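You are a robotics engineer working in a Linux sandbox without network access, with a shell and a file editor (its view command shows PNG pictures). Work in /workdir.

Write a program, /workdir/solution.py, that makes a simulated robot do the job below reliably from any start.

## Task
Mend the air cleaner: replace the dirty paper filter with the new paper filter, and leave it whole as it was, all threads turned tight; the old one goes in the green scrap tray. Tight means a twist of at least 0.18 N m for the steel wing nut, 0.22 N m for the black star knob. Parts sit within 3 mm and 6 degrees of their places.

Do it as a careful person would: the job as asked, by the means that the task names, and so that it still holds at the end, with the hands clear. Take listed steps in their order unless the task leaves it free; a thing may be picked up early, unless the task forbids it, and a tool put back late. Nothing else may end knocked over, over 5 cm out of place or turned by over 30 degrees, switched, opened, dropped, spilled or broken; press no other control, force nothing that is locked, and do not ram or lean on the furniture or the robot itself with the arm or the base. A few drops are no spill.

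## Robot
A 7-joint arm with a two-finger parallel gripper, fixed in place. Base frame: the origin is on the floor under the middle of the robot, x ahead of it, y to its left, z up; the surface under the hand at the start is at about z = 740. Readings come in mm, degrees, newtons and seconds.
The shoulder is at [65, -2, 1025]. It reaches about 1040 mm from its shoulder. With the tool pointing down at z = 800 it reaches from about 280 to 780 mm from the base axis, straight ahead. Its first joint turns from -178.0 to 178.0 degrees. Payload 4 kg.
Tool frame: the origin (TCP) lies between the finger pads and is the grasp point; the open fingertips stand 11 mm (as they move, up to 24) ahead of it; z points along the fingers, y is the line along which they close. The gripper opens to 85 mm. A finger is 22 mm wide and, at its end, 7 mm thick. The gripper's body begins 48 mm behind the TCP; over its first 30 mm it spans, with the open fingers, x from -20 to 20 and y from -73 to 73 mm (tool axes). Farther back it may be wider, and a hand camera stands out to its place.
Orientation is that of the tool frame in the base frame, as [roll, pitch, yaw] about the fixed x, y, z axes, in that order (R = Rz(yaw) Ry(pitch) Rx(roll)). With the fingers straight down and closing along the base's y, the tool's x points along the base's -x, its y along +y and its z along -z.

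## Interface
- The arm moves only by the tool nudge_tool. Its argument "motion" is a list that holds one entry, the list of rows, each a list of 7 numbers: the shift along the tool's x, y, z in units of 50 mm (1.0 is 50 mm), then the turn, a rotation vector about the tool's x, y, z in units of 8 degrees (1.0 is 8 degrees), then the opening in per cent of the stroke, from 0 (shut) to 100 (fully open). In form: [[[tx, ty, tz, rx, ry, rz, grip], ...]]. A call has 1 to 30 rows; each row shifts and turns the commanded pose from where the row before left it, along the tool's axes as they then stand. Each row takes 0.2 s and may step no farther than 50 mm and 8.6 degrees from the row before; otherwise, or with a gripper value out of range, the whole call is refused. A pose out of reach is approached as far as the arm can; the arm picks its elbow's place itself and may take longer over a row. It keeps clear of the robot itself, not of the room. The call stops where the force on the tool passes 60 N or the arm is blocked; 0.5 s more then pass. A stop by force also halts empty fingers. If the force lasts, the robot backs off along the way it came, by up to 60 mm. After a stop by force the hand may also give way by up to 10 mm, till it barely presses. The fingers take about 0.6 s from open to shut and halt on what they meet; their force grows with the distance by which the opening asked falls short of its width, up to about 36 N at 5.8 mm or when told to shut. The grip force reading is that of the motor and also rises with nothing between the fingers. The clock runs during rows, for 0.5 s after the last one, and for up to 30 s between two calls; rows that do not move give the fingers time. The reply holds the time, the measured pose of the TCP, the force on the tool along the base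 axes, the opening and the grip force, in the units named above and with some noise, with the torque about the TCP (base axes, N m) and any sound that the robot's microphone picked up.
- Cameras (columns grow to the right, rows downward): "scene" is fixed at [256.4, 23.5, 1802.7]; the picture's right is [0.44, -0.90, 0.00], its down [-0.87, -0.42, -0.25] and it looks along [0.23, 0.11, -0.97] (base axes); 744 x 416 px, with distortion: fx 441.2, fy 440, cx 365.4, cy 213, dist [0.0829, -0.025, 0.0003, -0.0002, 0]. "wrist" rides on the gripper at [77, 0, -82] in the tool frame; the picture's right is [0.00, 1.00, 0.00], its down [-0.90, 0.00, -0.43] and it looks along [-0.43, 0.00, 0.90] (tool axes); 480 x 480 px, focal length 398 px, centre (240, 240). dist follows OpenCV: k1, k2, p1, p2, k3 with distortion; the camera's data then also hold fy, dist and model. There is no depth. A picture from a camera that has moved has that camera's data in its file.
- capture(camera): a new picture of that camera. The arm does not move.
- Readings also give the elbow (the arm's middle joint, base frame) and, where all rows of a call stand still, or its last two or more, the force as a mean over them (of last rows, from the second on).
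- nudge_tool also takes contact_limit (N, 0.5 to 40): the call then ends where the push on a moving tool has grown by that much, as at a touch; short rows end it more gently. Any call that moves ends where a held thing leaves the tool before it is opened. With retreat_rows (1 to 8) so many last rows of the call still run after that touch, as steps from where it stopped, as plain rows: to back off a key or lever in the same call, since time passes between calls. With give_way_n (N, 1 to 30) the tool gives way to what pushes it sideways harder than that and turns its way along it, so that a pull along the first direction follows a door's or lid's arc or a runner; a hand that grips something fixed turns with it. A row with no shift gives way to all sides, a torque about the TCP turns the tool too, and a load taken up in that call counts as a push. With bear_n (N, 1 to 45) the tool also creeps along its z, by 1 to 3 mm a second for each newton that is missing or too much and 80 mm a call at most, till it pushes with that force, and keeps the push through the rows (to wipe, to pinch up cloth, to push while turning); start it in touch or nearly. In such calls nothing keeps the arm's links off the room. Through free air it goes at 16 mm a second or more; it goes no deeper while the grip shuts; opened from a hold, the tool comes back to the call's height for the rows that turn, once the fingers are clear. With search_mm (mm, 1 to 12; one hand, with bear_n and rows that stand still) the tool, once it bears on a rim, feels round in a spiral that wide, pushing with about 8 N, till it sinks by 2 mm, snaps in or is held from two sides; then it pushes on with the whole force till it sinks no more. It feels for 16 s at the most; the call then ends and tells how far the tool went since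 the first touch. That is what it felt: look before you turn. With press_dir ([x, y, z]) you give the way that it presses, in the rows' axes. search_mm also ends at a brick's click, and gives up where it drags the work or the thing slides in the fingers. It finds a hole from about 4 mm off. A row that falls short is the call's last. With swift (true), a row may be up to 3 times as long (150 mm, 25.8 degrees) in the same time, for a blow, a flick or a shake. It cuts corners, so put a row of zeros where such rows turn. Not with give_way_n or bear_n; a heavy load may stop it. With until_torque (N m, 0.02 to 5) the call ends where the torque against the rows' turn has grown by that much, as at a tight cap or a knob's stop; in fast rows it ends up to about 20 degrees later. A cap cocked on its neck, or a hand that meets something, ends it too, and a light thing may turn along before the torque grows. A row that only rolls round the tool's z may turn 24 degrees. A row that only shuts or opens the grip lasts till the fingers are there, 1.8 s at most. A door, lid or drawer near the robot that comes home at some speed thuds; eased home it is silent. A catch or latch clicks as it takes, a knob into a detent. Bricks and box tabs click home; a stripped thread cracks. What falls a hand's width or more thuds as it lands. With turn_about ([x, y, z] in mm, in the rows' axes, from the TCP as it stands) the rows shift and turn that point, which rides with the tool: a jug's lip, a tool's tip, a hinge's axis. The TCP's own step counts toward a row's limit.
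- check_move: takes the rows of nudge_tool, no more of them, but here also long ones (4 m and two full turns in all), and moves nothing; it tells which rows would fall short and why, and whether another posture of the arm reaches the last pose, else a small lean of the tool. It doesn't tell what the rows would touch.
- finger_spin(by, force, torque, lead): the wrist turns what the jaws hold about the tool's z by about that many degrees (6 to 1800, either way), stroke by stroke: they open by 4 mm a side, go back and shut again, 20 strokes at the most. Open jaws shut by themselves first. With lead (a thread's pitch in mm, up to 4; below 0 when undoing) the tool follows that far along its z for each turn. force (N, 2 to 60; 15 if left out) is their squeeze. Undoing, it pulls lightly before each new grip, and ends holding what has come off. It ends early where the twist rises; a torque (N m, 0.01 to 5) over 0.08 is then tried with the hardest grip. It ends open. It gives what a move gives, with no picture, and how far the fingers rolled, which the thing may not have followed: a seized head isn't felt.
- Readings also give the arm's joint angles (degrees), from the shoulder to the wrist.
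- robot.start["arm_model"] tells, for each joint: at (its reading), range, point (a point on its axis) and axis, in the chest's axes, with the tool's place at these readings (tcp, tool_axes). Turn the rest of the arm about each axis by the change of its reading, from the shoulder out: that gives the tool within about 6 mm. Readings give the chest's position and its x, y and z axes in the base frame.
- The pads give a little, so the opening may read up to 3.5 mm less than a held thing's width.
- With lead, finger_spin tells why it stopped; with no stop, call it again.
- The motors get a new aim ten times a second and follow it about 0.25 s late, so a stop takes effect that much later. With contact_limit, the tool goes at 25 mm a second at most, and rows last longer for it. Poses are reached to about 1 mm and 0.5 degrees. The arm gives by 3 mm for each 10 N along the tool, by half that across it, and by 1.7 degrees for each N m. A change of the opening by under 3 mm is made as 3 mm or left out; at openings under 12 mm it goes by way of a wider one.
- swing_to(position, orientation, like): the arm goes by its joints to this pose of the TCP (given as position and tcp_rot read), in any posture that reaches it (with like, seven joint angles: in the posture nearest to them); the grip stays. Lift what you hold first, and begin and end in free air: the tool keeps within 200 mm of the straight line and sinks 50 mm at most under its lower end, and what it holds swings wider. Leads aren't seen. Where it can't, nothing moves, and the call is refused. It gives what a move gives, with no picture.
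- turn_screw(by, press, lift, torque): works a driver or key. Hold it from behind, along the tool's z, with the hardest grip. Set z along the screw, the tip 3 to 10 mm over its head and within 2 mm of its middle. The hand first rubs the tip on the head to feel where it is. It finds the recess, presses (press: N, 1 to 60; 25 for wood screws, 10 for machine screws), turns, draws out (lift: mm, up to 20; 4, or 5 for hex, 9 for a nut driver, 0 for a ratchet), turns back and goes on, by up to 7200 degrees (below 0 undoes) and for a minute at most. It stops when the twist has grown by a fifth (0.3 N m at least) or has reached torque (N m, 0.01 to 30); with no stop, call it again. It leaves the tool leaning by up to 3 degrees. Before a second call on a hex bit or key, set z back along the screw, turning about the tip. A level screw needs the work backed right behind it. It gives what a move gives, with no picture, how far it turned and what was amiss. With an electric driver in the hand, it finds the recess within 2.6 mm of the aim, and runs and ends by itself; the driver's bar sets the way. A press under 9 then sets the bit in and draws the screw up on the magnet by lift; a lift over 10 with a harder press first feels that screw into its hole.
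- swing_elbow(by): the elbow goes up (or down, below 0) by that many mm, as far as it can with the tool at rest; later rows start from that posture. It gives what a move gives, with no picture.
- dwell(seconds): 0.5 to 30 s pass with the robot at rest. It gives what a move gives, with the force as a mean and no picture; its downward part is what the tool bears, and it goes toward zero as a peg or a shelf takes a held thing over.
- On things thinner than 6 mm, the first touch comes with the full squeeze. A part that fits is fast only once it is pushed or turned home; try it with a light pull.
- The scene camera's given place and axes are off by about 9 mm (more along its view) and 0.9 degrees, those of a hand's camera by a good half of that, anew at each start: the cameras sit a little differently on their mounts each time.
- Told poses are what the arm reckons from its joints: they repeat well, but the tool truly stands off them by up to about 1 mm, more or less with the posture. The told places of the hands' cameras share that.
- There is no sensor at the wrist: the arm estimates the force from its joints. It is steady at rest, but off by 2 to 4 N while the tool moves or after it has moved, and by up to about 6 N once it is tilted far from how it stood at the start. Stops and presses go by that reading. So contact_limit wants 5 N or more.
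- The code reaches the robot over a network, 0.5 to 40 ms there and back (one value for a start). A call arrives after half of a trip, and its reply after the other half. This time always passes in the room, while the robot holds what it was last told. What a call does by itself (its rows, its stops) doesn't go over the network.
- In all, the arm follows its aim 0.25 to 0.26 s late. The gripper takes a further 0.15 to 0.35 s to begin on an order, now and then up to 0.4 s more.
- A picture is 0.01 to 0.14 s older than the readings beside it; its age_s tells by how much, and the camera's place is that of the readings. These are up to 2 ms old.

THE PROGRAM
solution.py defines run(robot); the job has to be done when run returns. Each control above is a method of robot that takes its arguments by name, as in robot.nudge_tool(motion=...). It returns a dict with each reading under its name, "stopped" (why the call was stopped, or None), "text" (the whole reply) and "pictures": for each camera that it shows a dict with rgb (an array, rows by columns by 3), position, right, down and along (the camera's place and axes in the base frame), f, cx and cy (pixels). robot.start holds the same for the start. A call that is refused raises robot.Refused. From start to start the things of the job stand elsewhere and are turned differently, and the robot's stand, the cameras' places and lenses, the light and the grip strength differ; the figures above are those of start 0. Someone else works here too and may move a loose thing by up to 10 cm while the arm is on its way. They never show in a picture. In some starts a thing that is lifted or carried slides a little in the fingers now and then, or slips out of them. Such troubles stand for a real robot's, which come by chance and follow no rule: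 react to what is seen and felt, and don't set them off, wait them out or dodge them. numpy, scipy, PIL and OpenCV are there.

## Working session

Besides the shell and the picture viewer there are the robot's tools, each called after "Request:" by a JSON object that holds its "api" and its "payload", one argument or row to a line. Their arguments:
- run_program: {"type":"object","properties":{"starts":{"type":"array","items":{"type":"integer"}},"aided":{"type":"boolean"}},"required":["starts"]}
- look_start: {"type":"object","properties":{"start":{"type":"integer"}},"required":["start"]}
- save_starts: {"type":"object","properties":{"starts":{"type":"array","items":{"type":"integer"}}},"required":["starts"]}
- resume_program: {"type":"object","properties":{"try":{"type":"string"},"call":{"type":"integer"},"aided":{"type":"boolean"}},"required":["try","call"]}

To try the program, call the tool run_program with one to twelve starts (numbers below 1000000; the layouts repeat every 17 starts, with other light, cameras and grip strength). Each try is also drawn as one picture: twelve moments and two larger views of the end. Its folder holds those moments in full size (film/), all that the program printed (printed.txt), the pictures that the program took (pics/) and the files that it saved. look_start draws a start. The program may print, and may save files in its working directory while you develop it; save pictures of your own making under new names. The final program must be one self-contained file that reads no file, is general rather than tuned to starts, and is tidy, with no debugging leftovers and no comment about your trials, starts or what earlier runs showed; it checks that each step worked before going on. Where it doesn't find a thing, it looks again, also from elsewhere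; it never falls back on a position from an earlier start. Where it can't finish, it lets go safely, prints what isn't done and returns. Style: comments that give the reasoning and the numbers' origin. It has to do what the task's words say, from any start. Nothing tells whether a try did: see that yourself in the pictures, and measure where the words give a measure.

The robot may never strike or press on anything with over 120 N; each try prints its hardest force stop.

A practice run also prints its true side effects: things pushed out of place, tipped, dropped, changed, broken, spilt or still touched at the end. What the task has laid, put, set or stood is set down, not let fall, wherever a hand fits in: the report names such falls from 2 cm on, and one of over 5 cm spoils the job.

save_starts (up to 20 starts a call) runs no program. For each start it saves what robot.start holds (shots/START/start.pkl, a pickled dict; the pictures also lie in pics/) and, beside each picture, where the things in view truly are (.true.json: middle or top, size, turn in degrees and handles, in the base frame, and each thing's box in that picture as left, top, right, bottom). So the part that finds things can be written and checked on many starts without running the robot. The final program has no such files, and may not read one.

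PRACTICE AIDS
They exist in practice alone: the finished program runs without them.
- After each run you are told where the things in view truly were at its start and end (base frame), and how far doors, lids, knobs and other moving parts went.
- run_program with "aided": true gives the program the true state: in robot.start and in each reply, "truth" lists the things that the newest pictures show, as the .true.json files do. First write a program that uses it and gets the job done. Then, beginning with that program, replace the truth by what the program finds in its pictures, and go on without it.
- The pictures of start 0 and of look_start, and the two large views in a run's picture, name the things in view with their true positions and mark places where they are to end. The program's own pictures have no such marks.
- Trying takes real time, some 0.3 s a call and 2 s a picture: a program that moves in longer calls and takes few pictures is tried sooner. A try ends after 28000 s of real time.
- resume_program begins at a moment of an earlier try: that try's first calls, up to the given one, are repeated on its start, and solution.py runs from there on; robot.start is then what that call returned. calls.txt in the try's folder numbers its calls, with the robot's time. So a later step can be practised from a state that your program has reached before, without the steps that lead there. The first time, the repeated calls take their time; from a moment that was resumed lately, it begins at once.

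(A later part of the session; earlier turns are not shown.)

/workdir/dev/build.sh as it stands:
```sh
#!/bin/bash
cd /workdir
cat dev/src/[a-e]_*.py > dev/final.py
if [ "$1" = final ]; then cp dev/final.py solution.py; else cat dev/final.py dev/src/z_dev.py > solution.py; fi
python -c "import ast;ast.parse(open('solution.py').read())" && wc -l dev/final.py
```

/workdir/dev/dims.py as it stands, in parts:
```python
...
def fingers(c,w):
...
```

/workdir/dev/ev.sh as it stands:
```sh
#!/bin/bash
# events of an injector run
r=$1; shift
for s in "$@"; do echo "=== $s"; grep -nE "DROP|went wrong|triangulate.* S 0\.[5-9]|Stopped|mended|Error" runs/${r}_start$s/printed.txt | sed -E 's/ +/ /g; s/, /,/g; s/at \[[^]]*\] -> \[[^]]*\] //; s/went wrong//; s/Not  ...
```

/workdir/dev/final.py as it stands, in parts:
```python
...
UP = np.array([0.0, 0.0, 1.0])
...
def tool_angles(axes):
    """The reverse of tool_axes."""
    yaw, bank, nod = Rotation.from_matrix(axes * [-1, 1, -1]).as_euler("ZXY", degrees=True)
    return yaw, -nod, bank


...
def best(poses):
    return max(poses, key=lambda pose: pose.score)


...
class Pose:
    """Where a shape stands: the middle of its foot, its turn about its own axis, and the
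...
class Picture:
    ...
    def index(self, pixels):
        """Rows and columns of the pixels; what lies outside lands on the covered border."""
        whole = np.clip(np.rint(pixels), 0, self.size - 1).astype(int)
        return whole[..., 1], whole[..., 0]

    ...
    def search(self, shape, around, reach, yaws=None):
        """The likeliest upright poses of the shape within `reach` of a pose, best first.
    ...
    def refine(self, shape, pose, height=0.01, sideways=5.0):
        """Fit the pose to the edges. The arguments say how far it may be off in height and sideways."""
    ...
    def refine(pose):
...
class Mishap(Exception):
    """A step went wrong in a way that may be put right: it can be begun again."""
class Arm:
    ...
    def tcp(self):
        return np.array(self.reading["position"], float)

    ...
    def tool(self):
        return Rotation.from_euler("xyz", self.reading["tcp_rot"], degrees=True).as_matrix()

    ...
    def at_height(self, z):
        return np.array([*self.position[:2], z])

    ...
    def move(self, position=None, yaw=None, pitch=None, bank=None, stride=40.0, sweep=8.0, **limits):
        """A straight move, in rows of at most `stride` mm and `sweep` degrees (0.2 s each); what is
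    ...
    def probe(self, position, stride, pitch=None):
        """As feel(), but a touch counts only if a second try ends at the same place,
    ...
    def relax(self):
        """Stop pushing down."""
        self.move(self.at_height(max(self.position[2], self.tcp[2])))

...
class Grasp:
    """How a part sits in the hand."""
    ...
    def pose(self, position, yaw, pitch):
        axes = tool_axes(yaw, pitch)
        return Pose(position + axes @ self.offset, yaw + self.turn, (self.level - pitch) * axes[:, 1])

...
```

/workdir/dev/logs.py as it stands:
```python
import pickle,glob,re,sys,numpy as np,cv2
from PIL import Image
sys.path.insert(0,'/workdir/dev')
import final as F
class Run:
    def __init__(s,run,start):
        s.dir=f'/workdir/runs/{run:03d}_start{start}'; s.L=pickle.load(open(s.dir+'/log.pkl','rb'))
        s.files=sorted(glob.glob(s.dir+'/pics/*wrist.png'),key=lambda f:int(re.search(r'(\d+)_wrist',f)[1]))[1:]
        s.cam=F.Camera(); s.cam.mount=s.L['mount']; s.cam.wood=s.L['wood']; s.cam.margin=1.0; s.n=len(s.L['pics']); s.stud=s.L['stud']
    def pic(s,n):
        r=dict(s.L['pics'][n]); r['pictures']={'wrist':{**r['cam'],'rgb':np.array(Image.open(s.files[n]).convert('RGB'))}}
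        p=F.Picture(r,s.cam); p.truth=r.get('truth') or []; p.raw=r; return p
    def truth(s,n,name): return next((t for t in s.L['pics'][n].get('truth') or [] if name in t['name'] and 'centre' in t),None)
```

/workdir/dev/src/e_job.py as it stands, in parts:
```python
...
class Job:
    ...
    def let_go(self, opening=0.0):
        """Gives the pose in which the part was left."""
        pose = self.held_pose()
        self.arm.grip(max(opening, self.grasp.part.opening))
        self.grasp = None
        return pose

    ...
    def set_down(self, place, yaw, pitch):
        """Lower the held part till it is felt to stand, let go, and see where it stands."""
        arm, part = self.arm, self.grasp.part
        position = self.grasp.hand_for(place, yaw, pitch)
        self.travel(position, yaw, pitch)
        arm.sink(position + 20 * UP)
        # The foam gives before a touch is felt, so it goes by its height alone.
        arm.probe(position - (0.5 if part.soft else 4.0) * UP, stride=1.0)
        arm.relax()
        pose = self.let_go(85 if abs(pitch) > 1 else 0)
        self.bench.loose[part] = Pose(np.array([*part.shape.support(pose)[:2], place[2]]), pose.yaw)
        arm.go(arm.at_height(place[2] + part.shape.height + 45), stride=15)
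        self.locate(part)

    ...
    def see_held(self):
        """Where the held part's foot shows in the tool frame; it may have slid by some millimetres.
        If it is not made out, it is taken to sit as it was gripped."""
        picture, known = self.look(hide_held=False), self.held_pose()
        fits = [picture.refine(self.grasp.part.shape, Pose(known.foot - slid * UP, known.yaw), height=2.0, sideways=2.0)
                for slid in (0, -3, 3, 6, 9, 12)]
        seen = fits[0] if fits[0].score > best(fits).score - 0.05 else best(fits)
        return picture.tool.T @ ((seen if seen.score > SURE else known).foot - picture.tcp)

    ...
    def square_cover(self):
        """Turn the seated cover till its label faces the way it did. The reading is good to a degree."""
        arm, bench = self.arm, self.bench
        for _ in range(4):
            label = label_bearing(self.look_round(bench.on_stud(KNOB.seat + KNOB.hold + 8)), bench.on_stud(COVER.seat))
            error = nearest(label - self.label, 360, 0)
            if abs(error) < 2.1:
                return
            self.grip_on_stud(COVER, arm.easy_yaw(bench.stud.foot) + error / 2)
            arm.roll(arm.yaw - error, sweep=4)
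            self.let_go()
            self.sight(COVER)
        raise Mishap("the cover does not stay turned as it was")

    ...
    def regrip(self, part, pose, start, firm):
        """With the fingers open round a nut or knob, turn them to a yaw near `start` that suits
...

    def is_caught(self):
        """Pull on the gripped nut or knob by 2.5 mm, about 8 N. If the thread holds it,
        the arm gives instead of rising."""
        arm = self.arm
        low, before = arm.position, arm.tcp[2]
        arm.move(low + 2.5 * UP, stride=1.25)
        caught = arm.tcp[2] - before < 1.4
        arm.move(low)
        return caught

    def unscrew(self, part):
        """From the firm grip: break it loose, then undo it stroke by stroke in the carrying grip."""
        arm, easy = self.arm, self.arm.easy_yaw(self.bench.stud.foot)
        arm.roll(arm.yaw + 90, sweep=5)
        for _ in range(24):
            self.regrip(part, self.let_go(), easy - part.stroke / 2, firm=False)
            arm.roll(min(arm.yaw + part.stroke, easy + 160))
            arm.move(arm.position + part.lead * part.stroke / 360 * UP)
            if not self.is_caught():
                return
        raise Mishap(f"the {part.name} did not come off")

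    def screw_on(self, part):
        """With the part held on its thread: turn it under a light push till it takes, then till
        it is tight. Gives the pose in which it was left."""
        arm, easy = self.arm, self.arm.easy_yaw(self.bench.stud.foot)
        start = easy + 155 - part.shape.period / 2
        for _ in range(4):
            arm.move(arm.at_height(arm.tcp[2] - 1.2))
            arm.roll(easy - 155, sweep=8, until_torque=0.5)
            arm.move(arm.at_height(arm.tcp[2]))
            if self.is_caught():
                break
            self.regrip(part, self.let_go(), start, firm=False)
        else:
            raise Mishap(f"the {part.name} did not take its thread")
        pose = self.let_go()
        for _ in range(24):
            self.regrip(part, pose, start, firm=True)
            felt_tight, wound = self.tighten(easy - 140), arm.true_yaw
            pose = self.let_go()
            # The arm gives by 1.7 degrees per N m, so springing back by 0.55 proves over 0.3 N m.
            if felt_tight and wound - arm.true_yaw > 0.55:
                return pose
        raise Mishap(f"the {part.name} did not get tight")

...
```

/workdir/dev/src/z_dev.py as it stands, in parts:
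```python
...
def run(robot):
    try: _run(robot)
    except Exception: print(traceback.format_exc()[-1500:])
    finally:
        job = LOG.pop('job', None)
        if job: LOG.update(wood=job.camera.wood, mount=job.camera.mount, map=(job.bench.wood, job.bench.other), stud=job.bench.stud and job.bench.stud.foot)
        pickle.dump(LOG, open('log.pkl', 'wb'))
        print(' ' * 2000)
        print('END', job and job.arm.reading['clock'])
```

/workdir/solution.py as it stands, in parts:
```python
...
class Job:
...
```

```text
truly, at the start (base frame, mm): new paper filter middle [521.0, 342.0, 768.0], turned -122.0 degrees; red filter cover middle [550.0, 210.0, 842.0], turned -90.0 degrees; black star knob middle [550.0, 210.0, 904.0], turned -90.0 degrees; scrap top [578.0, -118.0, 744.0], turned -80.0 degrees; green scrap tray middle [578.0, -118.0, 757.0], turned -80.0 degrees; yellow fuse middle [519.0, -307.0, 762.0], turned -90.0 degrees; blue fuse middle [581.0, -307.0, 762.0], turned -90.0 degrees; yellow fuse middle [519.0, -349.0, 762.0], turned -90.0 degrees; green fuse middle [581.0, -349.0, 762.0], turned -90.0 degrees; brown relay middle [647.0, -310.0, 765.0], turned -90.0 degrees; blue fuse middle [519.0, -391.0, 762.0], turned -90.0 degrees; orange fuse middle [581.0, -391.0, 762.0], turned -90.0 degrees; wooden fuse holder middle [585.0, -370.0, 749.0], turned -90.0 degrees; grey relay middle [647.0, -370.0, 765.0], turned -90.0 degrees
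truly, at the end (base frame, mm): red filter cover middle [550.0, 210.0, 842.0], turned -92.0 degrees; black star knob middle [550.0, 210.0, 904.0], turned 44.0 degrees; dirty paper filter middle [578.0, -118.0, 772.0], turned -126.0 degrees; scrap top [578.0, -118.0, 744.0], turned -80.0 degrees; air cleaner leaflet middle [776.0, 254.0, 873.0], turned -74.0 degrees
 922.4] y-188.8 p0 e [0.0, 0.0, 0.0] 1.3 F [-0.9, 0.8, -0.7] Tz 0.24 w 29.3 37.7 j7 -25 H[-0.1, 0.2, 18.4] t0 y53.0 n1 
      . [550.2, 210.2, 922.4] y-191.8 p0 e [0.0, 0.0, 0.0] 1.4 F [1.6, 2.7, -1.1] Tz 0.29 w 29.6 37.8 j7 -27 H[-0.1, 0.2, 18.4] t0 y50.0 n1 
      . [550.2, 210.2, 922.4] y-194.8 p0 e [0.0, 0.0, 0.0] 1.2 F [2.5, 1.5, -1.0] Tz 0.33 w 29.6 38.0 j7 -30 H[-0.1, 0.2, 18.4] t0 y47.0 n1 
      . [550.2, 210.2, 922.3] y-197.8 p0 e [0.0, 0.0, -0.1] 1.3 F [2.1, 0.1, -0.6] Tz 0.52 w 29.6 38.0 j7 -32 H[-0.1, 0.2, 18.3] t0 y44.0 n1 
    < tighten True
    . [550.3, 210.2, 922.5] y-197.8 p0 e [0.1, 0.0, 0.1] 0.3 F [0.9, 0.8, -0.9] Tz -0.01 w 45.5 0.1 j7 -33 H[-0.2, 0.3, 18.5] t0 y44.0 n1 
  > sight star knob t=1516
    . [550.1, 210.3, 957.8] y-197.8 p0 e [-0.1, 0.1, 0.5] 0.3 F [1.4, 1.0, -1.2] Tz -0.03 w 45.5 0.0 j7 -34  n2 
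    . [550.1, 210.4, 957.5] y-197.8 p0 e [-0.0, 0.1, 0.2] 0.3 F [1.4, 1.2, -1.0] Tz -0.02 w 45.5 0.1 j7 -34  n1 
    #156 find KNOB [550.6, 209.9, 894.9] yaw 223.8 dtool [0.56, 0.3, -0.58] dyaw 1.6 S 0.98 T [550.0, 210.0] z894.0 y44.0 t0
  < sight 154.58
> scrap dirty filter t=1518
  . [549.9, 210.2, 961.0] y-197.8 p0 e [-0.2, -0.1, 0.1] 0.3 F [1.0, 1.2, -0.9] Tz -0.08 w 45.5 0.0 j7 -34  n1 
  swung [23.4, 34.2, 0.7, 74.8, -0.5, 71.1, -40.2] 1519.9 [-0.4, -0.2, -0.0] None
  . [578.5, -117.7, 960.6] y-192.7 p0 e [-0.4, -0.4, -0.3] -0.1 F [1.8, 1.4, -0.1] Tz -0.11 w 45.5 0.0 j7 1  n9 
  > locate scrap tray t=1522
    #157 find TRAY [579.1, -117.4, 740.3] yaw 99.6 dtool [0.2, 0.09, -0.0] dyaw 0.0 S 1.00 T [578.0, -118.0] z740.0 y-80.0 t0
  > locate dirty filter t=1522
    #158 find DIRTY [578.9, -119.1, 744.3] yaw 324.0 dtool [0.38, 0.83, -0.0] dyaw 0.0 S 0.95 T [578.0, -118.0] z744.0 y-126.0 t0
. [571.8, 121.7, 1140.2] y-166.6 p-25 e [-0.4, 0.0, -0.1] -0.2 F [0.4, 2.0, -1.1] Tz -0.05 w 45.5 0.0 j7 -2  n8 
The air cleaner is mended.
........................................................................................................................................................................................................................................................................................................................................................................................................................................................................................................................................................................................................................
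END 1524.5

start 16: the program ran to its end; ended at 1813 s after 927 calls; force stops 0; side effects: ac knob is still touched; picture: runs/029_start16/film.png
truly, at the start (base frame, mm): new paper filter middle [535.0, 309.0, 768.0], turned 57.0 degrees; red filter cover middle [650.0, 110.0, 842.0], turned -90.0 degrees; black star knob middle [650.0, 110.0, 904.0], turned -90.0 degrees; scrap top [687.0, -207.0, 744.0], turned -110.0 degrees
truly, at the end (base frame, mm): red filter cover middle [650.0, 109.0, 842.0], turned -91.0 degrees; dirty paper filter middle [684.0, -205.0, 772.0], turned -123.0 degrees; scrap top [687.0, -207.0, 744.0], turned -110.0 degrees; blue fuse middle [681.0, -407.0, 762.0], turned -90.0 degrees; yellow fuse middle [619.0, -407.0, 762.0], turned -90.0 degrees; brown relay middle [747.0, -410.0, 765.0], turned -90.0 degrees; green fuse middle [681.0, -449.0, 762.0], turned -90.0 degrees; yellow fuse middle [619.0, -449.0, 762.0], turned -90.0 degrees; grey relay middle [747.0, -470.0, 765.0], turned -90.0 degrees; orange fuse middle [681.0, -491.0, 762.0], turned -90.0 degrees; blue fuse middle [619.0, -491.0, 762.0], turned -90.0 degrees; wooden fuse holder middle [685.0, -470.0, 749.0], turned -90.0 degrees; green scrap tray middle [687.0, -207.0, 757.0], turned -110.0 degrees; green fuse middle [681.0, -533.0, 762.0], turned -90.0 degrees; red fuse middle [619.0, -533.0, 762.0], turned -90.0 degrees; grey relay middle [747.0, -530.0, 765.0], turned -90.0 degrees
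.3 w 85.0 0.0 j7 45  n5 
    . [604.2, -351.9, 960.3] y-237.1 p-32 e [0.0, -0.2, -0.1] 0.0 F [0.5, 0.1, -0.8] Tz 0.36 w 85.0 0.0 j7 -12  n5 
    swung [-24.5, 33.0, 1.5, 86.3, 26.6, 35.8, -49.8] 1775.9 [0.0, -0.6, 0.2] None
    . [697.1, -330.6, 961.3] y-277.1 p-32 e [0.8, -0.0, 0.8] 0.1 F [1.1, -0.7, 0.2] Tz 0.26 w 85.0 0.1 j7 -81  n5 
    #214 triangulate KNOB at [679.3, -467.6, 739.5] -> [680.4, -484.1, 750.2] mid [682.5, -491.7, 756.3] lean 53 way -75 S 0.20 3s T [111.0, -19.0] z140.0 y120.0 t0
    . [520.8, -538.7, 960.1] y-159.7 p-32 e [0.4, -0.9, -0.4] 0.2 F [0.2, -0.1, -0.4] Tz 0.28 w 85.0 0.0 j7 67  n15 
    swung [-63.3, 58.0, -1.6, 36.6, -30.8, 82.3, 86.3] 1792.3 [0.4, -0.3, 0.4] None
    . [520.0, -443.3, 960.9] y-199.7 p-32 e [0.0, 0.1, 0.4] 0.0 F [0.8, 1.0, 0.6] Tz 0.19 w 85.0 0.1 j7 57  n5 
    . [580.8, -371.1, 960.5] y-239.7 p-32 e [0.4, -0.4, -0.0] -0.0 F [2.3, 0.4, -1.6] Tz 0.32 w 85.0 0.1 j7 2  n5 
    swung [-26.8, 32.1, 1.3, 88.0, 27.9, 35.5, -51.4] 1800.2 [0.2, -0.4, -0.1] None
    . [672.9, -354.3, 961.3] y-279.7 p-32 e [-0.5, -0.4, 0.8] -0.1 F [-0.7, 0.1, 0.8] Tz 0.34 w 85.0 0.1 j7 -82  n6 
    #218 triangulate KNOB at [650.0, -490.0, 739.5] -> [621.0, -477.0, 750.1] mid [621.9, -486.5, 753.2] lean 72 way -85 S 0.32 6s T [111.0, -19.0] z140.0 y120.0 t0
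> unload t=1802
  . [672.8, -354.6, 961.1] y-279.7 p-32 e [-0.6, -0.7, 0.6] 0.0 F [1.1, 0.5, 0.2] Tz 0.24 w 85.0 0.1 j7 -82  n1 
  . [672.8, -354.6, 961.0] y-279.7 p-32 e [-0.6, -0.7, 0.5] 0.0 F [1.1, 0.4, 0.2] Tz 0.24 w 85.0 0.0 j7 -82  n1 
  . [673.4, -354.6, 1004.3] y-279.7 p-32 e [0.0, -0.7, -0.2] -0.0 F [1.3, -0.9, 0.0] Tz 0.16 w 85.0 0.1 j7 -79  n12 co=6.0 
  . [673.6, -354.4, 1004.3] y-279.7 p-32 e [0.2, -0.5, -0.2] 0.0 F [1.2, -0.8, 0.1] Tz 0.17 w 85.0 0.0 j7 -79  n1 
Stopped: the star knob is lost. Not done: fit the star knob; see that the dirty filter is still in the tray.
........................................................................................................................................................................................................................................................................................................................................................................................................................................................................................................................................................................................................................
END 1813.0
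```

```bash
cd /workdir; dev/build.sh final; dev/ev.sh 029 0 1 2 3 4 5 7 9 11 12 14 16
```

```text
1664 dev/final.py
=== 0
207:DROP cover [477.4,326.7,994.1] [([292.0,658.0,776.0],729.0,90)]
209:To take off the cover : it slipped from the fingers.
230: #30 triangulate COVER mid [291.3,657.7,775.3] lean 90 way -59 S 0.84 25s T [292.0,658.0] z729.0 y-150.0 t90
243:DROP cover [449.3,456.4,1003.6] [([480.0,472.0,776.0],725.0,90)]
245:To take off the cover : it slipped from the fingers.
261: #35 triangulate COVER mid [479.6,471.7,775.3] lean 90 way -64 S 0.88 25s T [480.0,472.0] z725.0 y-155.0 t90
271:To take off the cover : it slipped from the fingers.
287: #40 triangulate COVER mid [453.2,622.0,775.0] lean 90 way 103 S 0.90 19s T [454.0,621.0] z733.0 y12.0 t90
1098:The air cleaner is mended.
=== 1
1013:The air cleaner is mended.
=== 2
176:DROP star knob [550.4,229.9,867.2] [([550.0,230.0,750.0],740.0,0)]
178:To take off the star knob : it slipped from the fingers.
195: #24 triangulate KNOB mid [551.2,230.3,751.2] lean 2 way -165 S 0.82 9s T [550.0,230.0] z740.0 y-96.0 t0
220:DROP cover [494.0,87.0,995.2] [([487.0,86.0,792.0],740.0,0)]
222:To take off the cover : it slipped from the fingers.
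238: #32 triangulate COVER mid [487.4,87.0,792.5] lean 0 way -86 S 0.80 23s T [487.0,86.0] z740.0 y-88.0 t0
471:DROP foam sleeve [700.6,209.8,985.5] [([700.0,211.0,820.0],794.0,0)]
474:To take off the foam sleeve : it slipped from the fingers.
488: #59 triangulate FOAM mid [700.1,211.2,820.9] lean 1 way 157 S 0.72 5s T [700.0,211.0] z794.0 y-91.0 t0
509:DROP foam sleeve [610.9,264.0,986.3] [([609.0,243.0,766.0],740.0,0)]
512:To take off the foam sleeve : it slipped from the fingers.
528: #68 triangulate FOAM mid [610.0,243.3,766.9] lean 0 way 63 S 0.72 7s T [609.0,243.0] z740.0 y-16.0 t0
549:DROP foam sleeve [570.8,272.2,970.7] [([586.0,260.0,766.0],740.0,0)]
552:To take off the foam sleeve : it slipped from the fingers.
568: #78 triangulate FOAM mid [587.4,260.7,767.0] lean 0 way -27 S 0.71 8s T [586.0,260.0] z740.0 y-6.0 t0
591:DROP dirty filter [537.9,-13.7,1140.1] [([564.0,-85.0,765.0],725.0,98)]
593:To scrap the dirty filter : it slipped from the fingers.
609: #85 triangulate DIRTY mid [564.6,-85.1,765.5] lean 98 way -76 S 0.77 19s T [564.0,-85.0] z725.0 y174.0 t98
955:To fit the cover : it slipped from the fingers.
971: #141 triangulate COVER mid [494.5,151.9,776.0] lean 90 way 84 S 0.81 27s T [493.0,151.0] z734.0 y-6.0 t90
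1197:The air cleaner is mended.
=== 3
177:DROP star knob [589.2,20.1,960.2] [([577.0,-13.0,755.0],733.0,90)]
179:To take off the star knob : it slipped from the fingers.
195: #24 triangulate KNOB mid [577.0,-12.5,754.8] lean 89 way -103 S 0.87 8s T [577.0,-13.0] z733.0 y166.0 t90
516:DROP dirty filter [514.3,106.0,1024.1] [([446.0,-16.0,773.0],734.0,78)]
518:To scrap the dirty filter : it slipped from the fingers.
534: #64 triangulate DIRTY mid [445.1,-15.5,773.1] lean 79 way 49 S 0.79 19s T [446.0,-16.0] z734.0 y-40.0 t78
544:DROP dirty filter [436.8,95.5,980.2] [([402.0,57.0,769.0],740.0,2)]
546:To scrap the dirty filter : it slipped from the fingers.
562: #69 triangulate DIRTY mid [400.8,57.2,770.2] lean 2 way -71 S 0.85 17s T [402.0,57.0] z740.0 y-31.0 t2
1054:The air cleaner is mended.
=== 4
378:DROP wing nut [535.8,137.2,959.5] [([559.0,139.0,748.0],740.0,0)]
380:To take off the wing nut : it slipped from the fingers.
396: #43 triangulate NUT mid [559.5,138.8,747.1] lean 3 way -123 S 0.85 23s T [559.0,139.0] z740.0 y-45.0 t0
956:The air cleaner is mended.
=== 5
489:DROP dirty filter [535.4,22.4,1020.9] []
491:To scrap the dirty filter : it slipped from the fingers.
513: #62 triangulate DIRTY mid [574.2,-68.0,768.5] lean 180 way 170 S 0.84 19s 
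548:To scrap the dirty filter : the dirty filter was not found where it stood.
587: #86 triangulate DIRTY mid [439.6,386.7,766.0] lean 98 way -45 S 0.77 18s T [440.0,386.0] z725.0 y-138.0 t98
689:DROP new filter [551.0,59.8,863.4] [([550.0,60.0,818.0],790.0,0)]
691:To fit the new filter : it slipped from the fingers.
728: #115 triangulate NEW mid [349.4,221.8,769.6] lean 0 way -111 S 0.91 9s T [349.0,221.0] z740.0 y-130.0 t0
1010:DROP cover [511.4,183.8,995.5] [([358.0,492.0,776.0],734.0,90)]
1012:To fit the cover : it slipped from the fingers.
1041: #168 triangulate COVER mid [358.1,492.8,776.5] lean 90 way -63 S 0.89 24s T [358.0,492.0] z734.0 y-153.0 t90
1051:DROP cover [438.6,354.9,996.9] []
1053:To fit the cover : it slipped from the fingers.
1069: #173 triangulate COVER mid [493.3,249.8,790.5] lean 179 way 5 S 0.78 22s 
1104:To fit the cover : the cover was not found where it stood.
1119: #183 triangulate COVER mid [555.3,264.6,776.5] lean 90 way -62 S 0.84 23s T [555.0,264.0] z727.0 y28.0 t90
1340:The air cleaner is mended.
=== 7
451:DROP foam sleeve [350.5,259.7,984.4] [([365.0,252.0,766.0],740.0,0)]
454:To take off the foam sleeve : it slipped from the fingers.
470: #55 triangulate FOAM mid [365.6,251.9,765.9] lean 0 way -171 S 0.81 6s T [365.0,252.0] z740.0 y-57.0 t0
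635:DROP wing nut [419.6,39.3,887.3] [([420.0,40.0,748.0],740.0,0)]
637:To fit the wing nut : it slipped from the fingers.
653: #90 triangulate NUT mid [421.0,40.3,747.7] lean 1 way 122 S 0.82 27s T [420.0,40.0] z740.0 y-116.0 t0
930:To fit the star knob : the star knob could not be gripped.
1080:Stopped: the star knob is lost. 
=== 9
390:DROP wing nut [450.0,259.6,817.0] [([457.0,267.0,748.0],740.0,0)]
392:To take off the wing nut : it slipped from the fingers.
409: #46 triangulate NUT mid [457.0,267.1,748.2] lean 2 way 140 S 0.82 23s T [457.0,267.0] z740.0 y-85.0 t0
643:DROP wing nut [599.4,110.4,941.1] [([600.0,110.0,874.0],866.0,0)]
645:To fit the wing nut : it slipped from the fingers.
660: #91 triangulate NUT mid [599.7,110.9,874.3] lean 1 way -144 S 0.69 11s T [600.0,110.0] z866.0 y76.0 t0
1015:The air cleaner is mended.
=== 11
207:DROP cover [578.2,218.4,992.9] []
209:To take off the cover : it slipped from the fingers.
225: #27 triangulate COVER mid [448.8,265.4,788.4] lean 179 way 67 S 0.78 25s 
260:To take off the cover : the cover was not found where it stood.
275: #37 triangulate COVER mid [526.1,326.6,774.2] lean 90 way -56 S 0.85 21s T [527.0,327.0] z728.0 y-146.0 t90
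1038:The air cleaner is mended.
=== 12
550:DROP foam sleeve [310.8,270.4,878.8] [([309.0,271.0,766.0],740.0,0)]
553:To fit the foam sleeve : it slipped from the fingers.
569: #73 triangulate FOAM mid [310.1,271.0,765.6] lean 1 way -148 S 0.86 6s T [309.0,271.0] z740.0 y-66.0 t0
999:The air cleaner is mended.
=== 14
208:DROP cover [504.4,213.7,995.7] [([541.0,205.0,864.0],801.0,17)]
210:To take off the cover : it slipped from the fingers.
224: #26 triangulate COVER mid [540.6,204.8,864.2] lean 17 way -151 S 0.95 20s T [541.0,205.0] z801.0 y-81.0 t17
238:DROP cover [367.8,224.2,997.7] [([398.0,50.0,776.0],726.0,90)]
240:To take off the cover : it slipped from the fingers.
256: #31 triangulate COVER mid [398.0,51.0,775.4] lean 90 way 116 S 0.91 23s T [398.0,50.0] z726.0 y26.0 t90
577:DROP new filter [521.7,342.5,943.7] [([520.0,344.0,768.0],740.0,0)]
579:To fit the new filter : it slipped from the fingers.
595: #76 triangulate NEW mid [520.3,344.0,769.0] lean 0 way -103 S 0.90 8s T [520.0,344.0] z740.0 y-123.0 t0
613:DROP new filter [520.3,343.8,922.3] [([518.0,342.0,768.0],740.0,0)]
615:To fit the new filter : it slipped from the fingers.
631: #85 triangulate NEW mid [517.8,342.6,769.9] lean 0 way -41 S 0.89 10s T [518.0,342.0] z740.0 y-127.0 t0
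683:DROP foam sleeve [420.0,120.1,924.5] [([420.0,120.0,766.0],740.0,0)]
686:To fit the foam sleeve : it slipped from the fingers.
702: #100 triangulate FOAM mid [420.3,119.9,766.9] lean 1 way -74 S 0.80 5s T [420.0,120.0] z740.0 y-125.0 t0
1106:The air cleaner is mended.
=== 16
171:DROP star knob [649.5,109.7,959.9] [([650.0,110.0,910.0],900.0,0)]
173:To take off the star knob : it slipped from the fingers.
187: #22 triangulate KNOB mid [649.8,110.1,909.0] lean 0 way -145 S 0.97 3s T [650.0,110.0] z900.0 y4.0 t0
835:DROP cover [650.5,110.1,902.0] [([650.0,110.0,842.0],790.0,0)]
837:To fit the cover : it slipped from the fingers.
872: #115 triangulate COVER mid [478.5,10.2,791.6] lean 0 way -125 S 0.87 20s T [479.0,10.0] z740.0 y-94.0 t0
957:DROP star knob [539.2,149.6,960.0] [([111.0,-19.0,150.0],140.0,0)]
959:To fit the star knob : it slipped from the fingers.
1104:Stopped: the star knob is lost. 
```

```bash
cd /workdir; sed -n 888,950p runs/029_start7/printed.txt | sed -E 's/ +/ /g; s/, /,/g' | cut -c1-230
```

```text
 . [621.1,-19.1,805.0] y-182.8 p0 e [0.2,-0.0,0.1] -0.1 F [-1.1,-0.8,-0.9] Tz 0.09 w 45.9 0.0 j7 -16 n2 co=6.0 
 > locate star knob t=1141
 #129 find KNOB [621.1,-19.7,739.9] yaw 357.0 dtool [0.22,0.55,0.0] dyaw -0.2 S 0.92 T [621.0,-20.0] z740.0 y-122.0 t0
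 . [621.2,-19.1,804.8] y-183.0 p0 e [0.1,0.6,-0.1] 0.1 F [-1.1,-0.8,-0.9] Tz 0.09 w 45.9 0.1 j7 -16 n1 
 . [621.0,-20.2,792.0] y-183.0 p0 e [-0.1,-0.5,0.1] 0.1 F [-1.5,0.2,-0.4] Tz 0.18 w 45.9 0.1 j7 -16 n3 co=6.0 
 . [621.2,-19.6,767.2] y-183.0 p0 e [0.1,0.1,-0.7] 0.1 F [-2.5,1.0,-0.6] Tz 0.0 w 45.9 0.0 j7 -16 n8 co=6.0 
 #130 find KNOB [621.1,-19.7,739.9] yaw 357.2 dtool [0.05,0.04,-0.0] dyaw 0.2 S 0.87 T [621.0,-20.0] z740.0 y-122.0 t0
 . [621.3,-19.7,768.3] y-183.0 p0 e [0.2,-0.0,0.4] 0.1 F [-2.2,0.8,-1.1] Tz 0.02 w 29.4 34.9 j7 -16 n1 
 #131 held [-0.23,-0.13,27.92] H[-1.3,0.3,18.3] t0 y-124.0
 . [620.6,-19.4,960.6] y-183.0 p0 e [-0.5,0.3,0.1] 0.1 F [-1.2,-0.3,-2.1] Tz -0.02 w 29.4 34.7 j7 -12 H[-0.6,-0.4,18.6] t0 y-124.0 n8 
 . [621.0,-19.5,960.7] y-183.0 p0 e [-0.1,0.2,0.2] 0.1 F [-1.1,-0.4,-1.2] Tz -0.04 w 29.4 34.9 j7 -12 H[-0.9,0.5,18.7] t0 y-124.0 n1 
 . [550.0,110.6,960.2] y-12.3 p0 e [-0.2,0.6,-0.3] -0.2 F [-1.3,-0.3,-2.0] Tz 0.02 w 29.1 35.2 j7 121 H[-1.1,-0.4,12.2] t0 y47.0 n22 
 . [550.2,110.1,960.1] y-12.3 p0 e [0.0,0.1,-0.4] -0.2 F [-1.6,-0.1,-2.0] Tz 0.04 w 29.1 35.0 j7 121 H[-1.8,0.3,12.1] t0 y47.0 n1 
 #132 held [-0.06,-0.05,28.4] H[-1.8,0.3,12.1] t0 y47.0
 . [550.6,110.2,942.9] y-12.3 p0 e [0.4,0.2,0.0] -0.2 F [-0.6,-0.5,-0.1] Tz -0.05 w 29.1 35.1 j7 120 H[-1.4,0.1,12.9] t0 y47.0 n4 co=6.0 
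 > slide 158.9 t=1156
 . [550.7,110.2,943.1] y-12.3 p0 e [0.5,0.2,0.2] -0.2 F [-0.6,-0.5,0.0] Tz -0.04 w 29.1 34.4 j7 120 H[-1.3,0.1,12.1] t0 y47.0 n1 
 . [550.2,110.2,926.8] y-12.3 p0 e [0.0,0.2,-0.4] -0.2 F [-2.2,0.1,-2.0] Tz 0.03 w 29.1 35.2 j7 120 H[-0.8,-0.0,12.8] t0 y47.0 n11 co=6.0 
 > screw_on star knob t=1160
 . [550.0,110.2,925.8] y-12.3 p0 e [-0.2,0.2,0.2] -0.2 F [-2.0,0.1,-2.5] Tz 0.05 w 29.1 34.5 j7 120 H[-1.0,-0.0,12.8] t0 y47.0 n1 
 . [549.8,110.0,925.6] y-250.8 p0 e [-0.4,-0.0,0.0] 0.1 F [-0.3,0.1,-1.8] Tz 0.01 w 29.1 35.0 j7 -86 H[-0.9,-0.5,12.6] t0 y169.0 n30 un=0.5 
 . [550.4,110.2,925.8] y-322.3 p0 e [0.2,0.2,0.2] 0.0 F [-0.9,-0.7,-2.4] Tz 0.07 w 29.1 34.7 j7 -149 H[-0.4,-0.5,12.8] t0 y98.0 n9 un=0.5 
 . [550.3,110.2,925.7] y-322.3 p0 e [0.1,0.2,-0.1] 0.1 F [-1.0,-0.6,-2.4] Tz 0.07 w 29.1 34.7 j7 -149 H[-1.0,0.2,12.7] t0 y98.0 n1 
 > is_caught t=1170
 . [550.1,110.0,927.7] y-322.3 p0 e [-0.1,-0.0,-0.6] 0.1 F [-1.0,-0.8,-3.0] Tz 0.02 w 29.1 34.7 j7 -149 H[-0.7,-0.6,12.7] t0 y98.0 n2 
 . [550.2,110.1,925.6] y-322.3 p0 e [0.0,0.1,-0.2] 0.1 F [-1.8,-0.7,-2.1] Tz 0.01 w 29.1 34.4 j7 -149 H[-1.2,0.2,12.6] t0 y98.0 n1 
 < is_caught False
 . [550.2,110.1,925.6] y-322.3 p0 e [0.0,0.1,-0.2] 0.1 F [-1.9,-0.7,-1.9] Tz 0.01 w 46.5 0.0 j7 -149 H[9.5,6.0,17.6] t43 y79.0 n1 
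 > regrip star knob -42.3 t=1173
 . [550.0,109.1,925.7] y-22.1 p0 e [-0.2,-0.9,-0.1] 0.1 F [0.4,-0.1,-1.1] Tz -0.01 w 46.5 0.1 j7 111 n24 heard: thud,thud
 #133 find KNOB [550.3,110.0,897.2] yaw 217.9 dtool [0.0,0.0,0.0] dyaw 0.0 S 0.00 T [676.0,154.0] z0.0 y-174.0 t0
 . [550.1,109.3,925.5] y-22.1 p0 e [-0.2,-0.7,0.3] -0.1 F [0.7,-0.2,-1.2] Tz -0.01 w 46.5 0.0 j7 111 n1 
 . [550.4,109.9,926.7] y-22.1 p0 e [0.1,-0.1,1.5] -0.1 F [-0.4,-1.1,1.4] Tz 0.09 w 0.0 26.9 j7 111 n1 
 . [550.7,110.6,924.6] y-22.1 p0 e [0.4,0.6,-0.6] -0.1 F [-1.1,-0.9,-1.6] Tz -0.06 w 46.5 0.0 j7 111 n1 
 . [550.6,110.5,924.5] y-22.1 p0 e [0.3,0.5,-0.7] 0.0 F [-1.1,-0.9,-1.5] Tz -0.04 w 46.5 0.2 j7 111 n1 
 #134 find KNOB [550.3,110.0,897.2] yaw 217.9 dtool [0.0,0.0,0.0] dyaw 0.0 S 0.00 T [676.0,154.0] z0.0 y-174.0 t0
 . [550.4,109.7,924.7] y-22.1 p0 e [0.1,-0.3,-0.5] -0.1 F [-1.7,-0.8,-1.2] Tz -0.06 w 5.3 35.2 j7 111 n1 
 . [550.1,110.2,925.5] y-22.1 p0 e [-0.2,0.2,0.3] -0.1 F [-0.7,0.1,-1.7] Tz 0.02 w 46.5 0.1 j7 111 n1 
 . [550.1,110.2,925.5] y-22.1 p0 e [-0.2,0.2,0.3] 0.0 F [-0.7,0.2,-1.7] Tz 0.03 w 46.5 0.0 j7 111 n1 
 #135 find KNOB [550.3,110.0,897.2] yaw 217.9 dtool [0.0,0.0,0.0] dyaw 0.0 S 0.00 T [676.0,154.0] z0.0 y-174.0 t0
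 . [550.4,110.2,926.7] y-22.1 p0 e [0.1,0.2,1.5] 0.0 F [-1.0,-1.8,1.8] Tz -0.01 w 0.0 28.1 j7 111 n1 
 . [550.6,109.8,925.3] y-22.1 p0 e [0.3,-0.2,0.1] 0.0 F [-1.7,-1.0,-0.5] Tz 0.03 w 45.9 0.0 j7 111 n1 
To fit the star knob went wrong: the star knob could not be gripped.
> recover star knob t=1189
 > unload t=1189
 . [550.5,109.8,925.3] y-22.1 p0 e [0.2,-0.2,0.1] 0.0 F [-1.7,-1.0,-0.5] Tz 0.03 w 45.9 0.0 j7 111 n1 
 . [550.5,109.8,925.3] y-22.1 p0 e [0.2,-0.2,0.1] 0.0 F [-1.7,-1.0,-0.5] Tz 0.03 w 45.9 0.0 j7 111 n1 
 . [550.2,110.1,1005.2] y-22.1 p0 e [-0.1,0.1,0.3] 0.0 F [-1.8,-0.5,-1.6] Tz 0.16 w 45.9 0.0 j7 116 n20 co=6.0 
 . [550.2,110.1,1005.3] y-22.1 p0 e [-0.1,0.1,0.4] 0.0 F [-1.7,-0.5,-1.6] Tz 0.16 w 85.2 0.1 j7 116 n1 
 > hunt star knob t=1196
 . [550.2,110.0,960.2] y-167.3 p0 e [-0.1,0.0,-0.7] -0.2 F [-1.6,-0.6,-0.2] Tz 0.08 w 85.2 0.2 j7 6 n19 
 . [550.3,110.0,960.7] y-32.3 p0 e [0.0,0.0,-0.2] 0.0 F [-1.4,0.4,-2.1] Tz 0.07 w 85.2 0.0 j7 127 n17 
 . [550.7,109.8,961.1] y-122.3 p0 e [0.4,-0.2,0.2] -0.3 F [-1.7,0.0,-0.4] Tz -0.02 w 85.2 0.0 j7 47 n12 
 . [550.4,110.1,960.6] y-212.3 p0 e [0.1,0.1,-0.3] -0.2 F [-0.5,0.4,-1.2] Tz 0.13 w 85.2 0.1 j7 -34 n12 
 . [550.2,110.6,961.1] y-302.3 p0 e [-0.1,0.6,0.2] 0.0 F [-2.1,-0.3,-1.8] Tz 0.04 w 85.2 0.1 j7 -112 n12 
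 #136 triangulate KNOB at [550.3,110.0,739.9] -> [560.5,122.1,910.2] mid [565.1,124.1,918.8] lean 30 way 23 S 0.09 2s T [676.0,154.0] z0.0 y-174.0 t0
 swung [14.3,30.0,3.0,82.2,-1.8,67.7,-133.1] 1219.7 [0.1,0.1,-0.2] None
 . [495.5,98.5,1140.7] y-167.2 p-25 e [-0.0,-0.3,0.8] 0.2 F [-1.6,0.9,-1.5] Tz -0.04 w 85.2 0.1 j7 0 n18 
 #140 strays []
 . [571.5,121.3,1140.5] y-166.6 p-25 e [-0.8,-0.3,0.6] 0.0 F [-2.0,-0.5,-1.1] Tz -0.05 w 85.2 0.0 j7 -4 n3 
 #141 strays []
 . [550.3,-198.5,1140.5] y-202.2 p-25 e [0.6,1.6,0.6] -0.1 F [-0.6,-1.7,-0.4] Tz 0.12 w 85.2 0.0 j7 -1 n9 
 #142 strays [[650.0,-550.0],[660.0,-440.0]]
```

```bash
cd /workdir; cat dev/slides.py; python - <<'E'
import glob,re,collections
c=collections.Counter()
for d in sorted(glob.glob('/workdir/runs/02[4-9]_start*')):
    L=open(d+'/printed.txt').read().split('\n')
    for i,l in enumerate(L):
        if '> screw_on' in l:
            ind=len(l)-len(l.lstrip()); j=i+1; r=''
            while j<len(L) and len(L[j])-len(L[j].lstrip())>ind:
                if '< is_caught' in L[j]: r+=L[j].split()[-1][0]
                j+=1
            c[l.split()[3],r]+=1
            if r!='T': print(d[14:],i,l.split()[3],r)
print(c)
# slides seen in truth between the two in-hand looks
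for d in sorted(glob.glob('/workdir/runs/02[4-9]_start*')):
    L=open(d+'/printed.txt').read().split('\n'); prev=None; part=None
    for i,l in enumerate(L):
        if '> bring' in l: prev=None; part=l.split('bring')[1].split('t=')[0]
        m=re.search(r'#(\d+) held (\[.*?\]) H(\[.*?\]) t(\d+)',l)
        if m:
            cur=eval(m[2]),eval(m[3])
            if prev:
                ds=[round(a-b,1) for a,b in zip(cur[0],prev[0])]; dt=[round(a-b,1) for a,b in zip(cur[1],prev[1])]
                if max(map(abs,ds+dt))>2.6: print(d[14:],m[1],part,'seen',ds,'true',dt,'tilt',m[4])
            prev=cur
E
```

```text
import re,sys,glob,numpy as np
# the held part's place in the hand against the nominal one, per carry, from the dev logs
nom={'star':18,'cover':20,'wing':18.2,'retainer':21.5,'foam':37,'dirty':39,'new':39}
n=0
for f in sorted(sum([glob.glob(f'runs/{int(r):03d}_start*/printed.txt') for r in sys.argv[1:]],[])):
    rows=[];part=None;ctx='';t=0
    def flush():
        global n
        if len(rows)>2 and part not in('foam',) and any(r[2] in('set_down','slide') for r in rows):
            n+=1
            d=np.array([r[0] for r in rows])
            if abs(d[:,2]).max()>2.6 or d[:,3].max()>3 or abs(d[:,0]).max()>2.6:
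                print(f[5:-12],rows[0][3],part,' '.join('%s:z%.0f[%.1f,%.1f,%d]'%(r[2][:5],r[1],r[0][0],r[0][2],r[0][3]) for r in rows)[:330])
    for i,l in enumerate(open(f)):
        m=re.match(r'\s*> (\w+) ?(.*?) ?t=(\d+)',l)
        if m:
            if m[1]=='close_on': flush(); rows=[]; part=m[2].split()[0]
            if m[1] not in('inspect','choose_hand'): ctx=m[1]
        m=re.search(r'\. \[(.*?)\] y\S+ p(\S+) .* H\[(.*?)\] t(\d+) y(\S+)',l)
        if m and (not re.search(r' w \S+ 0\.[0-3] ',l) or 'STOP' in l):
            p=np.radians(float(m[2])); h=np.array(eval(m[3])+(int(m[4]),),float)-[nom[part]*np.sin(p)*0,0,nom[part],0]
            if abs(p)<.01: rows.append((h,eval(m[1])[2],ctx,i+1))
    flush()
print(n)
024_start38 629 nut FT
026_start3 787 nut FT
029_start7 905 knob F
Counter({('nut', 'T'): 47, ('knob', 'T'): 43, ('nut', 'FT'): 2, ('knob', 'F'): 1})
024_start33 114  star knob  seen [-0.2, -0.7, -1.3] true [1.3, 1.2, -3.3] tilt 0
024_start40 113  star knob  seen [0.6, 0.1, -4.5] true [-0.4, 0.0, -3.1] tilt 0
025_start9 126  wing nut  seen [-0.7, -0.9, 0.9] true [0.9, -3.7, -0.1] tilt 1
025_start9 160  star knob  seen [-0.8, -1.4, 1.7] true [0.6, -3.6, 0.8] tilt 1
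026_start3 288  star knob  seen [-0.1, 0.3, -2.8] true [-0.5, -0.3, -2.7] tilt 0
029_start7 132  star knob  seen [0.2, 0.1, 0.5] true [-0.5, 0.0, -6.2] tilt 0
029_start9 90  wing nut  seen [-0.1, -0.7, 0.8] true [-0.2, -4.1, 0.6] tilt 1
029_start9 125  star knob  seen [0.2, -0.7, -0.8] true [1.8, -3.6, -0.3] tilt 1
```

```bash
cd /workdir/dev; cat > t_held.py <<'E'
from logs import *
import os
from multiprocessing import Pool
def one(d):
    run,st=int(d[14:17]),int(d.split('start')[1]); out=[]
    try: R=Run(run,st)
    except Exception: return out
    for l in open(d+'/printed.txt'):
        m=re.search(r'#(\d+) held (\[.*?\])(?: H(\[.*?\]))?',l)
        if not m: continue
        n=int(m[1]); p=R.pic(n); nm,off,turn,level=R.L['pics'][n]['grasp']; part=getattr(F,nm)
        yaw,pitch,_=F.tool_angles(p.tool); known=F.Grasp(part,off,level,turn).pose(p.tcp,yaw,pitch)
        fits=[p.refine(part.shape,F.Pose(known.foot-s*F.UP,known.yaw),height=2.,sideways=2.) for s in (0,-3,3,-6,6,-9,9,12)]
        seen=fits[0] if fits[0].score>F.best(fits).score-0.05 else F.best(fits)
        new=p.tool.T@((seen if seen.score>F.SURE else known).foot-p.tcp)
        tz=eval(m[3])[2]+part.shape.height/2 if m[3] else None
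        out.append((run,st,n,nm,eval(m[2])[2],round(new[2],1),tz and round(tz,1),round(seen.score,2),[round(f.score,2) for f in fits]))
    return out
if __name__=='__main__':
    res=sum(Pool(6).map(one,sorted(glob.glob('/workdir/runs/02[479]_start*'))),[])
    for r in res:
        if abs(r[4]-r[5])>1 or r[6] and abs(r[6]-r[5])>3 or r[7]<.55: print(*r)
    print(len(res))
E
timeout 550 python t_held.py | cut -c1-170 | tail -50
```

```text
24 30 89 RETAINER 28.1 26.9 27.3 0.75 [0.75, 0.72, 0.41, 0.29, 0.38, 0.18, 0.21, 0.21]
24 44 110 KNOB 29.55 27.0 28.0 0.63 [0.57, 0.63, 0.51, 0.25, 0.11, 0.19, 0.13, 0.03]
27 45 84 NUT 26.98 28.0 None 0.83 [0.41, 0.26, 0.83, 0.27, 0.53, 0.2, 0.32, 0.15]
27 46 110 COVER 71.79 71.8 None 0.51 [0.51, 0.41, 0.29, 0.41, 0.31, 0.3, 0.23, 0.29]
29 12 93 NUT 27.68 26.3 26.4 0.85 [0.85, 0.48, 0.87, 0.27, 0.38, 0.35, 0.24, 0.4]
29 14 114 RETAINER 26.69 27.9 28.1 0.8 [0.8, 0.8, 0.8, 0.14, 0.43, 0.31, 0.24, 0.25]
29 7 132 KNOB 28.4 22.5 22.1 0.71 [0.16, 0.14, 0.06, 0.7, 0.07, 0.71, 0.06, 0.07]
369
```

```bash
cd /workdir; python - <<'E'
p='dev/src/e_job.py'; s=open(p).read()
def rep(a,b):
    global s
    assert s.count(a)==1,a
    s=s.replace(a,b)
rep("for slid in (0, -3, 3, 6, 9, 12)]","for slid in (0, -3, 3, -6, 6, -9, 9, 12)]")
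rep("arm.probe(position - (0.5 if part.soft else 4.0) * UP, stride=1.0)","arm.probe(position - (0.5 if part.soft else 10.0) * UP, stride=1.0)")
old=s[s.index("    def is_caught"):s.index("    def unscrew")]
rep(old,'''    def resists(self, way):
        """Pull (1) or push (-1) the gripped nut or knob by 2.5 mm, about 8 N. If the thread
        holds it, the arm gives instead of following."""
        arm, before = self.arm, self.arm.tcp[2]
        arm.move(arm.position + 2.5 * way * UP, stride=1.25)
        return way * (arm.tcp[2] - before) < 1.4

    def is_caught(self):
        low, caught = self.arm.position, self.resists(1)
        self.arm.move(low)
        return caught

    def rest_on_thread(self):
        """Lower the held nut or knob till the thread bears it: if it were let go any higher,
        it could topple off the stud. As far as it still sinks, it has slid up in the fingers."""
        arm, before = self.arm, self.arm.tcp[2]
        arm.relax()
        if not any(self.resists(-1) for _ in range(5)):
            raise Mishap(f"the {self.grasp.part.name} does not meet its thread")
        arm.relax()
        self.grasp.offset[2] -= before - arm.tcp[2]

''')
rep('''        for _ in range(4):
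            arm.move(arm.at_height(arm.tcp[2] - 1.2))
''','''        for _ in range(4):
            self.rest_on_thread()
            arm.move(arm.at_height(arm.tcp[2] - 1.2))
''')
rep('''                break
            self.regrip(part, self.let_go(), start, firm=False)
''','''                break
            self.rest_on_thread()
            self.regrip(part, self.let_go(), start, firm=False)
''')
open(p,'w').write(s)
E
dev/build.sh; grep -n "is_caught\|resists\|rest_on" dev/src/e_job.py; sed -n 836,846p runs/029_start9/printed.txt | cut -c1-10 >/dev/null; grep -n -A14 "> screw_on wing" runs/029_start9/printed.txt | sed -E 's/ +/ /g; s/, /,/g' | cut -c1-190 | head -40
```

```text
1678 dev/final.py
460:    def resists(self, way):
467:    def is_caught(self):
468:        low, caught = self.arm.position, self.resists(1)
472:    def rest_on_thread(self):
477:        if not any(self.resists(-1) for _ in range(5)):
490:            if not self.is_caught():
500:            self.rest_on_thread()
504:            if self.is_caught():
506:            self.rest_on_thread()
678: > screw_on wing nut t=882
679- . [599.4,111.4,892.2] y-284.0 p0 e [-0.3,-0.0,1.2] -0.0 F [-0.7,-0.7,2.4] Tz 0.08 w 16.3 35.8 j7 -90 H[1.2,-1.0,18.2] t0 y76.0 n1 
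680- . [599.3,111.3,891.9] y-323.4 p0 e [-0.4,-0.1,0.9] 0.3 F [-2.7,-1.3,1.8] Tz 0.12 w 16.3 36.3 j7 -125 H[0.3,-1.5,17.9] t0 y37.0 n5 un=0.5 
681- . [599.3,111.3,891.9] y-323.4 p0 e [-0.4,-0.1,0.0] 0.3 F [-2.7,-1.6,0.3] Tz 0.11 w 16.3 36.1 j7 -125 H[0.2,-1.5,17.9] t0 y37.0 n1 
682- > is_caught t=885
683- . [599.3,111.3,892.0] y-323.4 p0 e [-0.4,-0.1,-2.4] 0.3 F [-2.0,-2.2,-4.1] Tz 0.11 w 16.3 35.6 j7 -126 H[0.2,-1.5,18.0] t0 y37.0 n2 
684- . [599.4,111.3,891.9] y-323.4 p0 e [-0.3,-0.1,0.0] 0.3 F [-2.9,-2.1,0.1] Tz 0.11 w 16.3 35.9 j7 -126 H[0.3,-1.4,17.9] t0 y37.0 n1 
685- < is_caught True
686- . [599.8,112.0,891.8] y-323.4 p0 e [0.1,0.6,-0.1] 0.3 F [0.6,0.9,-0.4] Tz -0.15 w 47.9 0.2 j7 -126 H[1.0,-1.7,17.8] t0 y37.0 n1 
687- > regrip wing nut -103.4 t=888
688- . [600.1,112.1,891.7] y-142.8 p0 e [0.4,0.7,-0.2] 0.1 F [0.4,0.5,0.2] Tz -0.13 w 47.9 0.0 j7 32 n14 
689- #97 find NUT [598.9,110.7,865.7] yaw 37.0 dtool [-0.48,-0.38,-0.15] dyaw -0.2 S 0.58 T [600.0,110.0] z866.0 y37.0 t0
690- . [599.6,111.3,891.5] y-143.0 p0 e [0.1,0.6,-0.5] 0.2 F [0.6,1.1,-0.2] Tz -0.04 w 47.9 0.1 j7 32 n1 
691- . [599.8,111.1,891.7] y-143.0 p0 e [0.3,0.4,-0.3] 0.1 F [1.2,0.5,0.2] Tz -0.02 w 16.3 35.7 j7 32 n1 
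692- > tighten -308.4 t=894
```

```bash
cd /workdir; cat > dev/x_slide.py <<'E'

_bring = Job.bring; _once = set()
def _slid_bring(job, part):
    _bring(job, part)
    if part not in _once and not part.soft:
        _once.add(part)
        d = random.Random(int(sum(job.robot.start['position']) * 10) + len(_once)).choice([6.5, 6.5, 4, 9, -6])
        job.grasp.offset[2] += d; print('DROP fake slide', part.name, d)
Job.bring = _slid_bring
E
dev/build.sh; cat dev/x_drop.py dev/x_slide.py >> solution.py; echo "_P, _SEED = 0.12, 21" >> solution.py; sed -i "s/print(' ' \* 2000)/print(' ' * 2000)/" solution.py
```

```text
1678 dev/final.py
```

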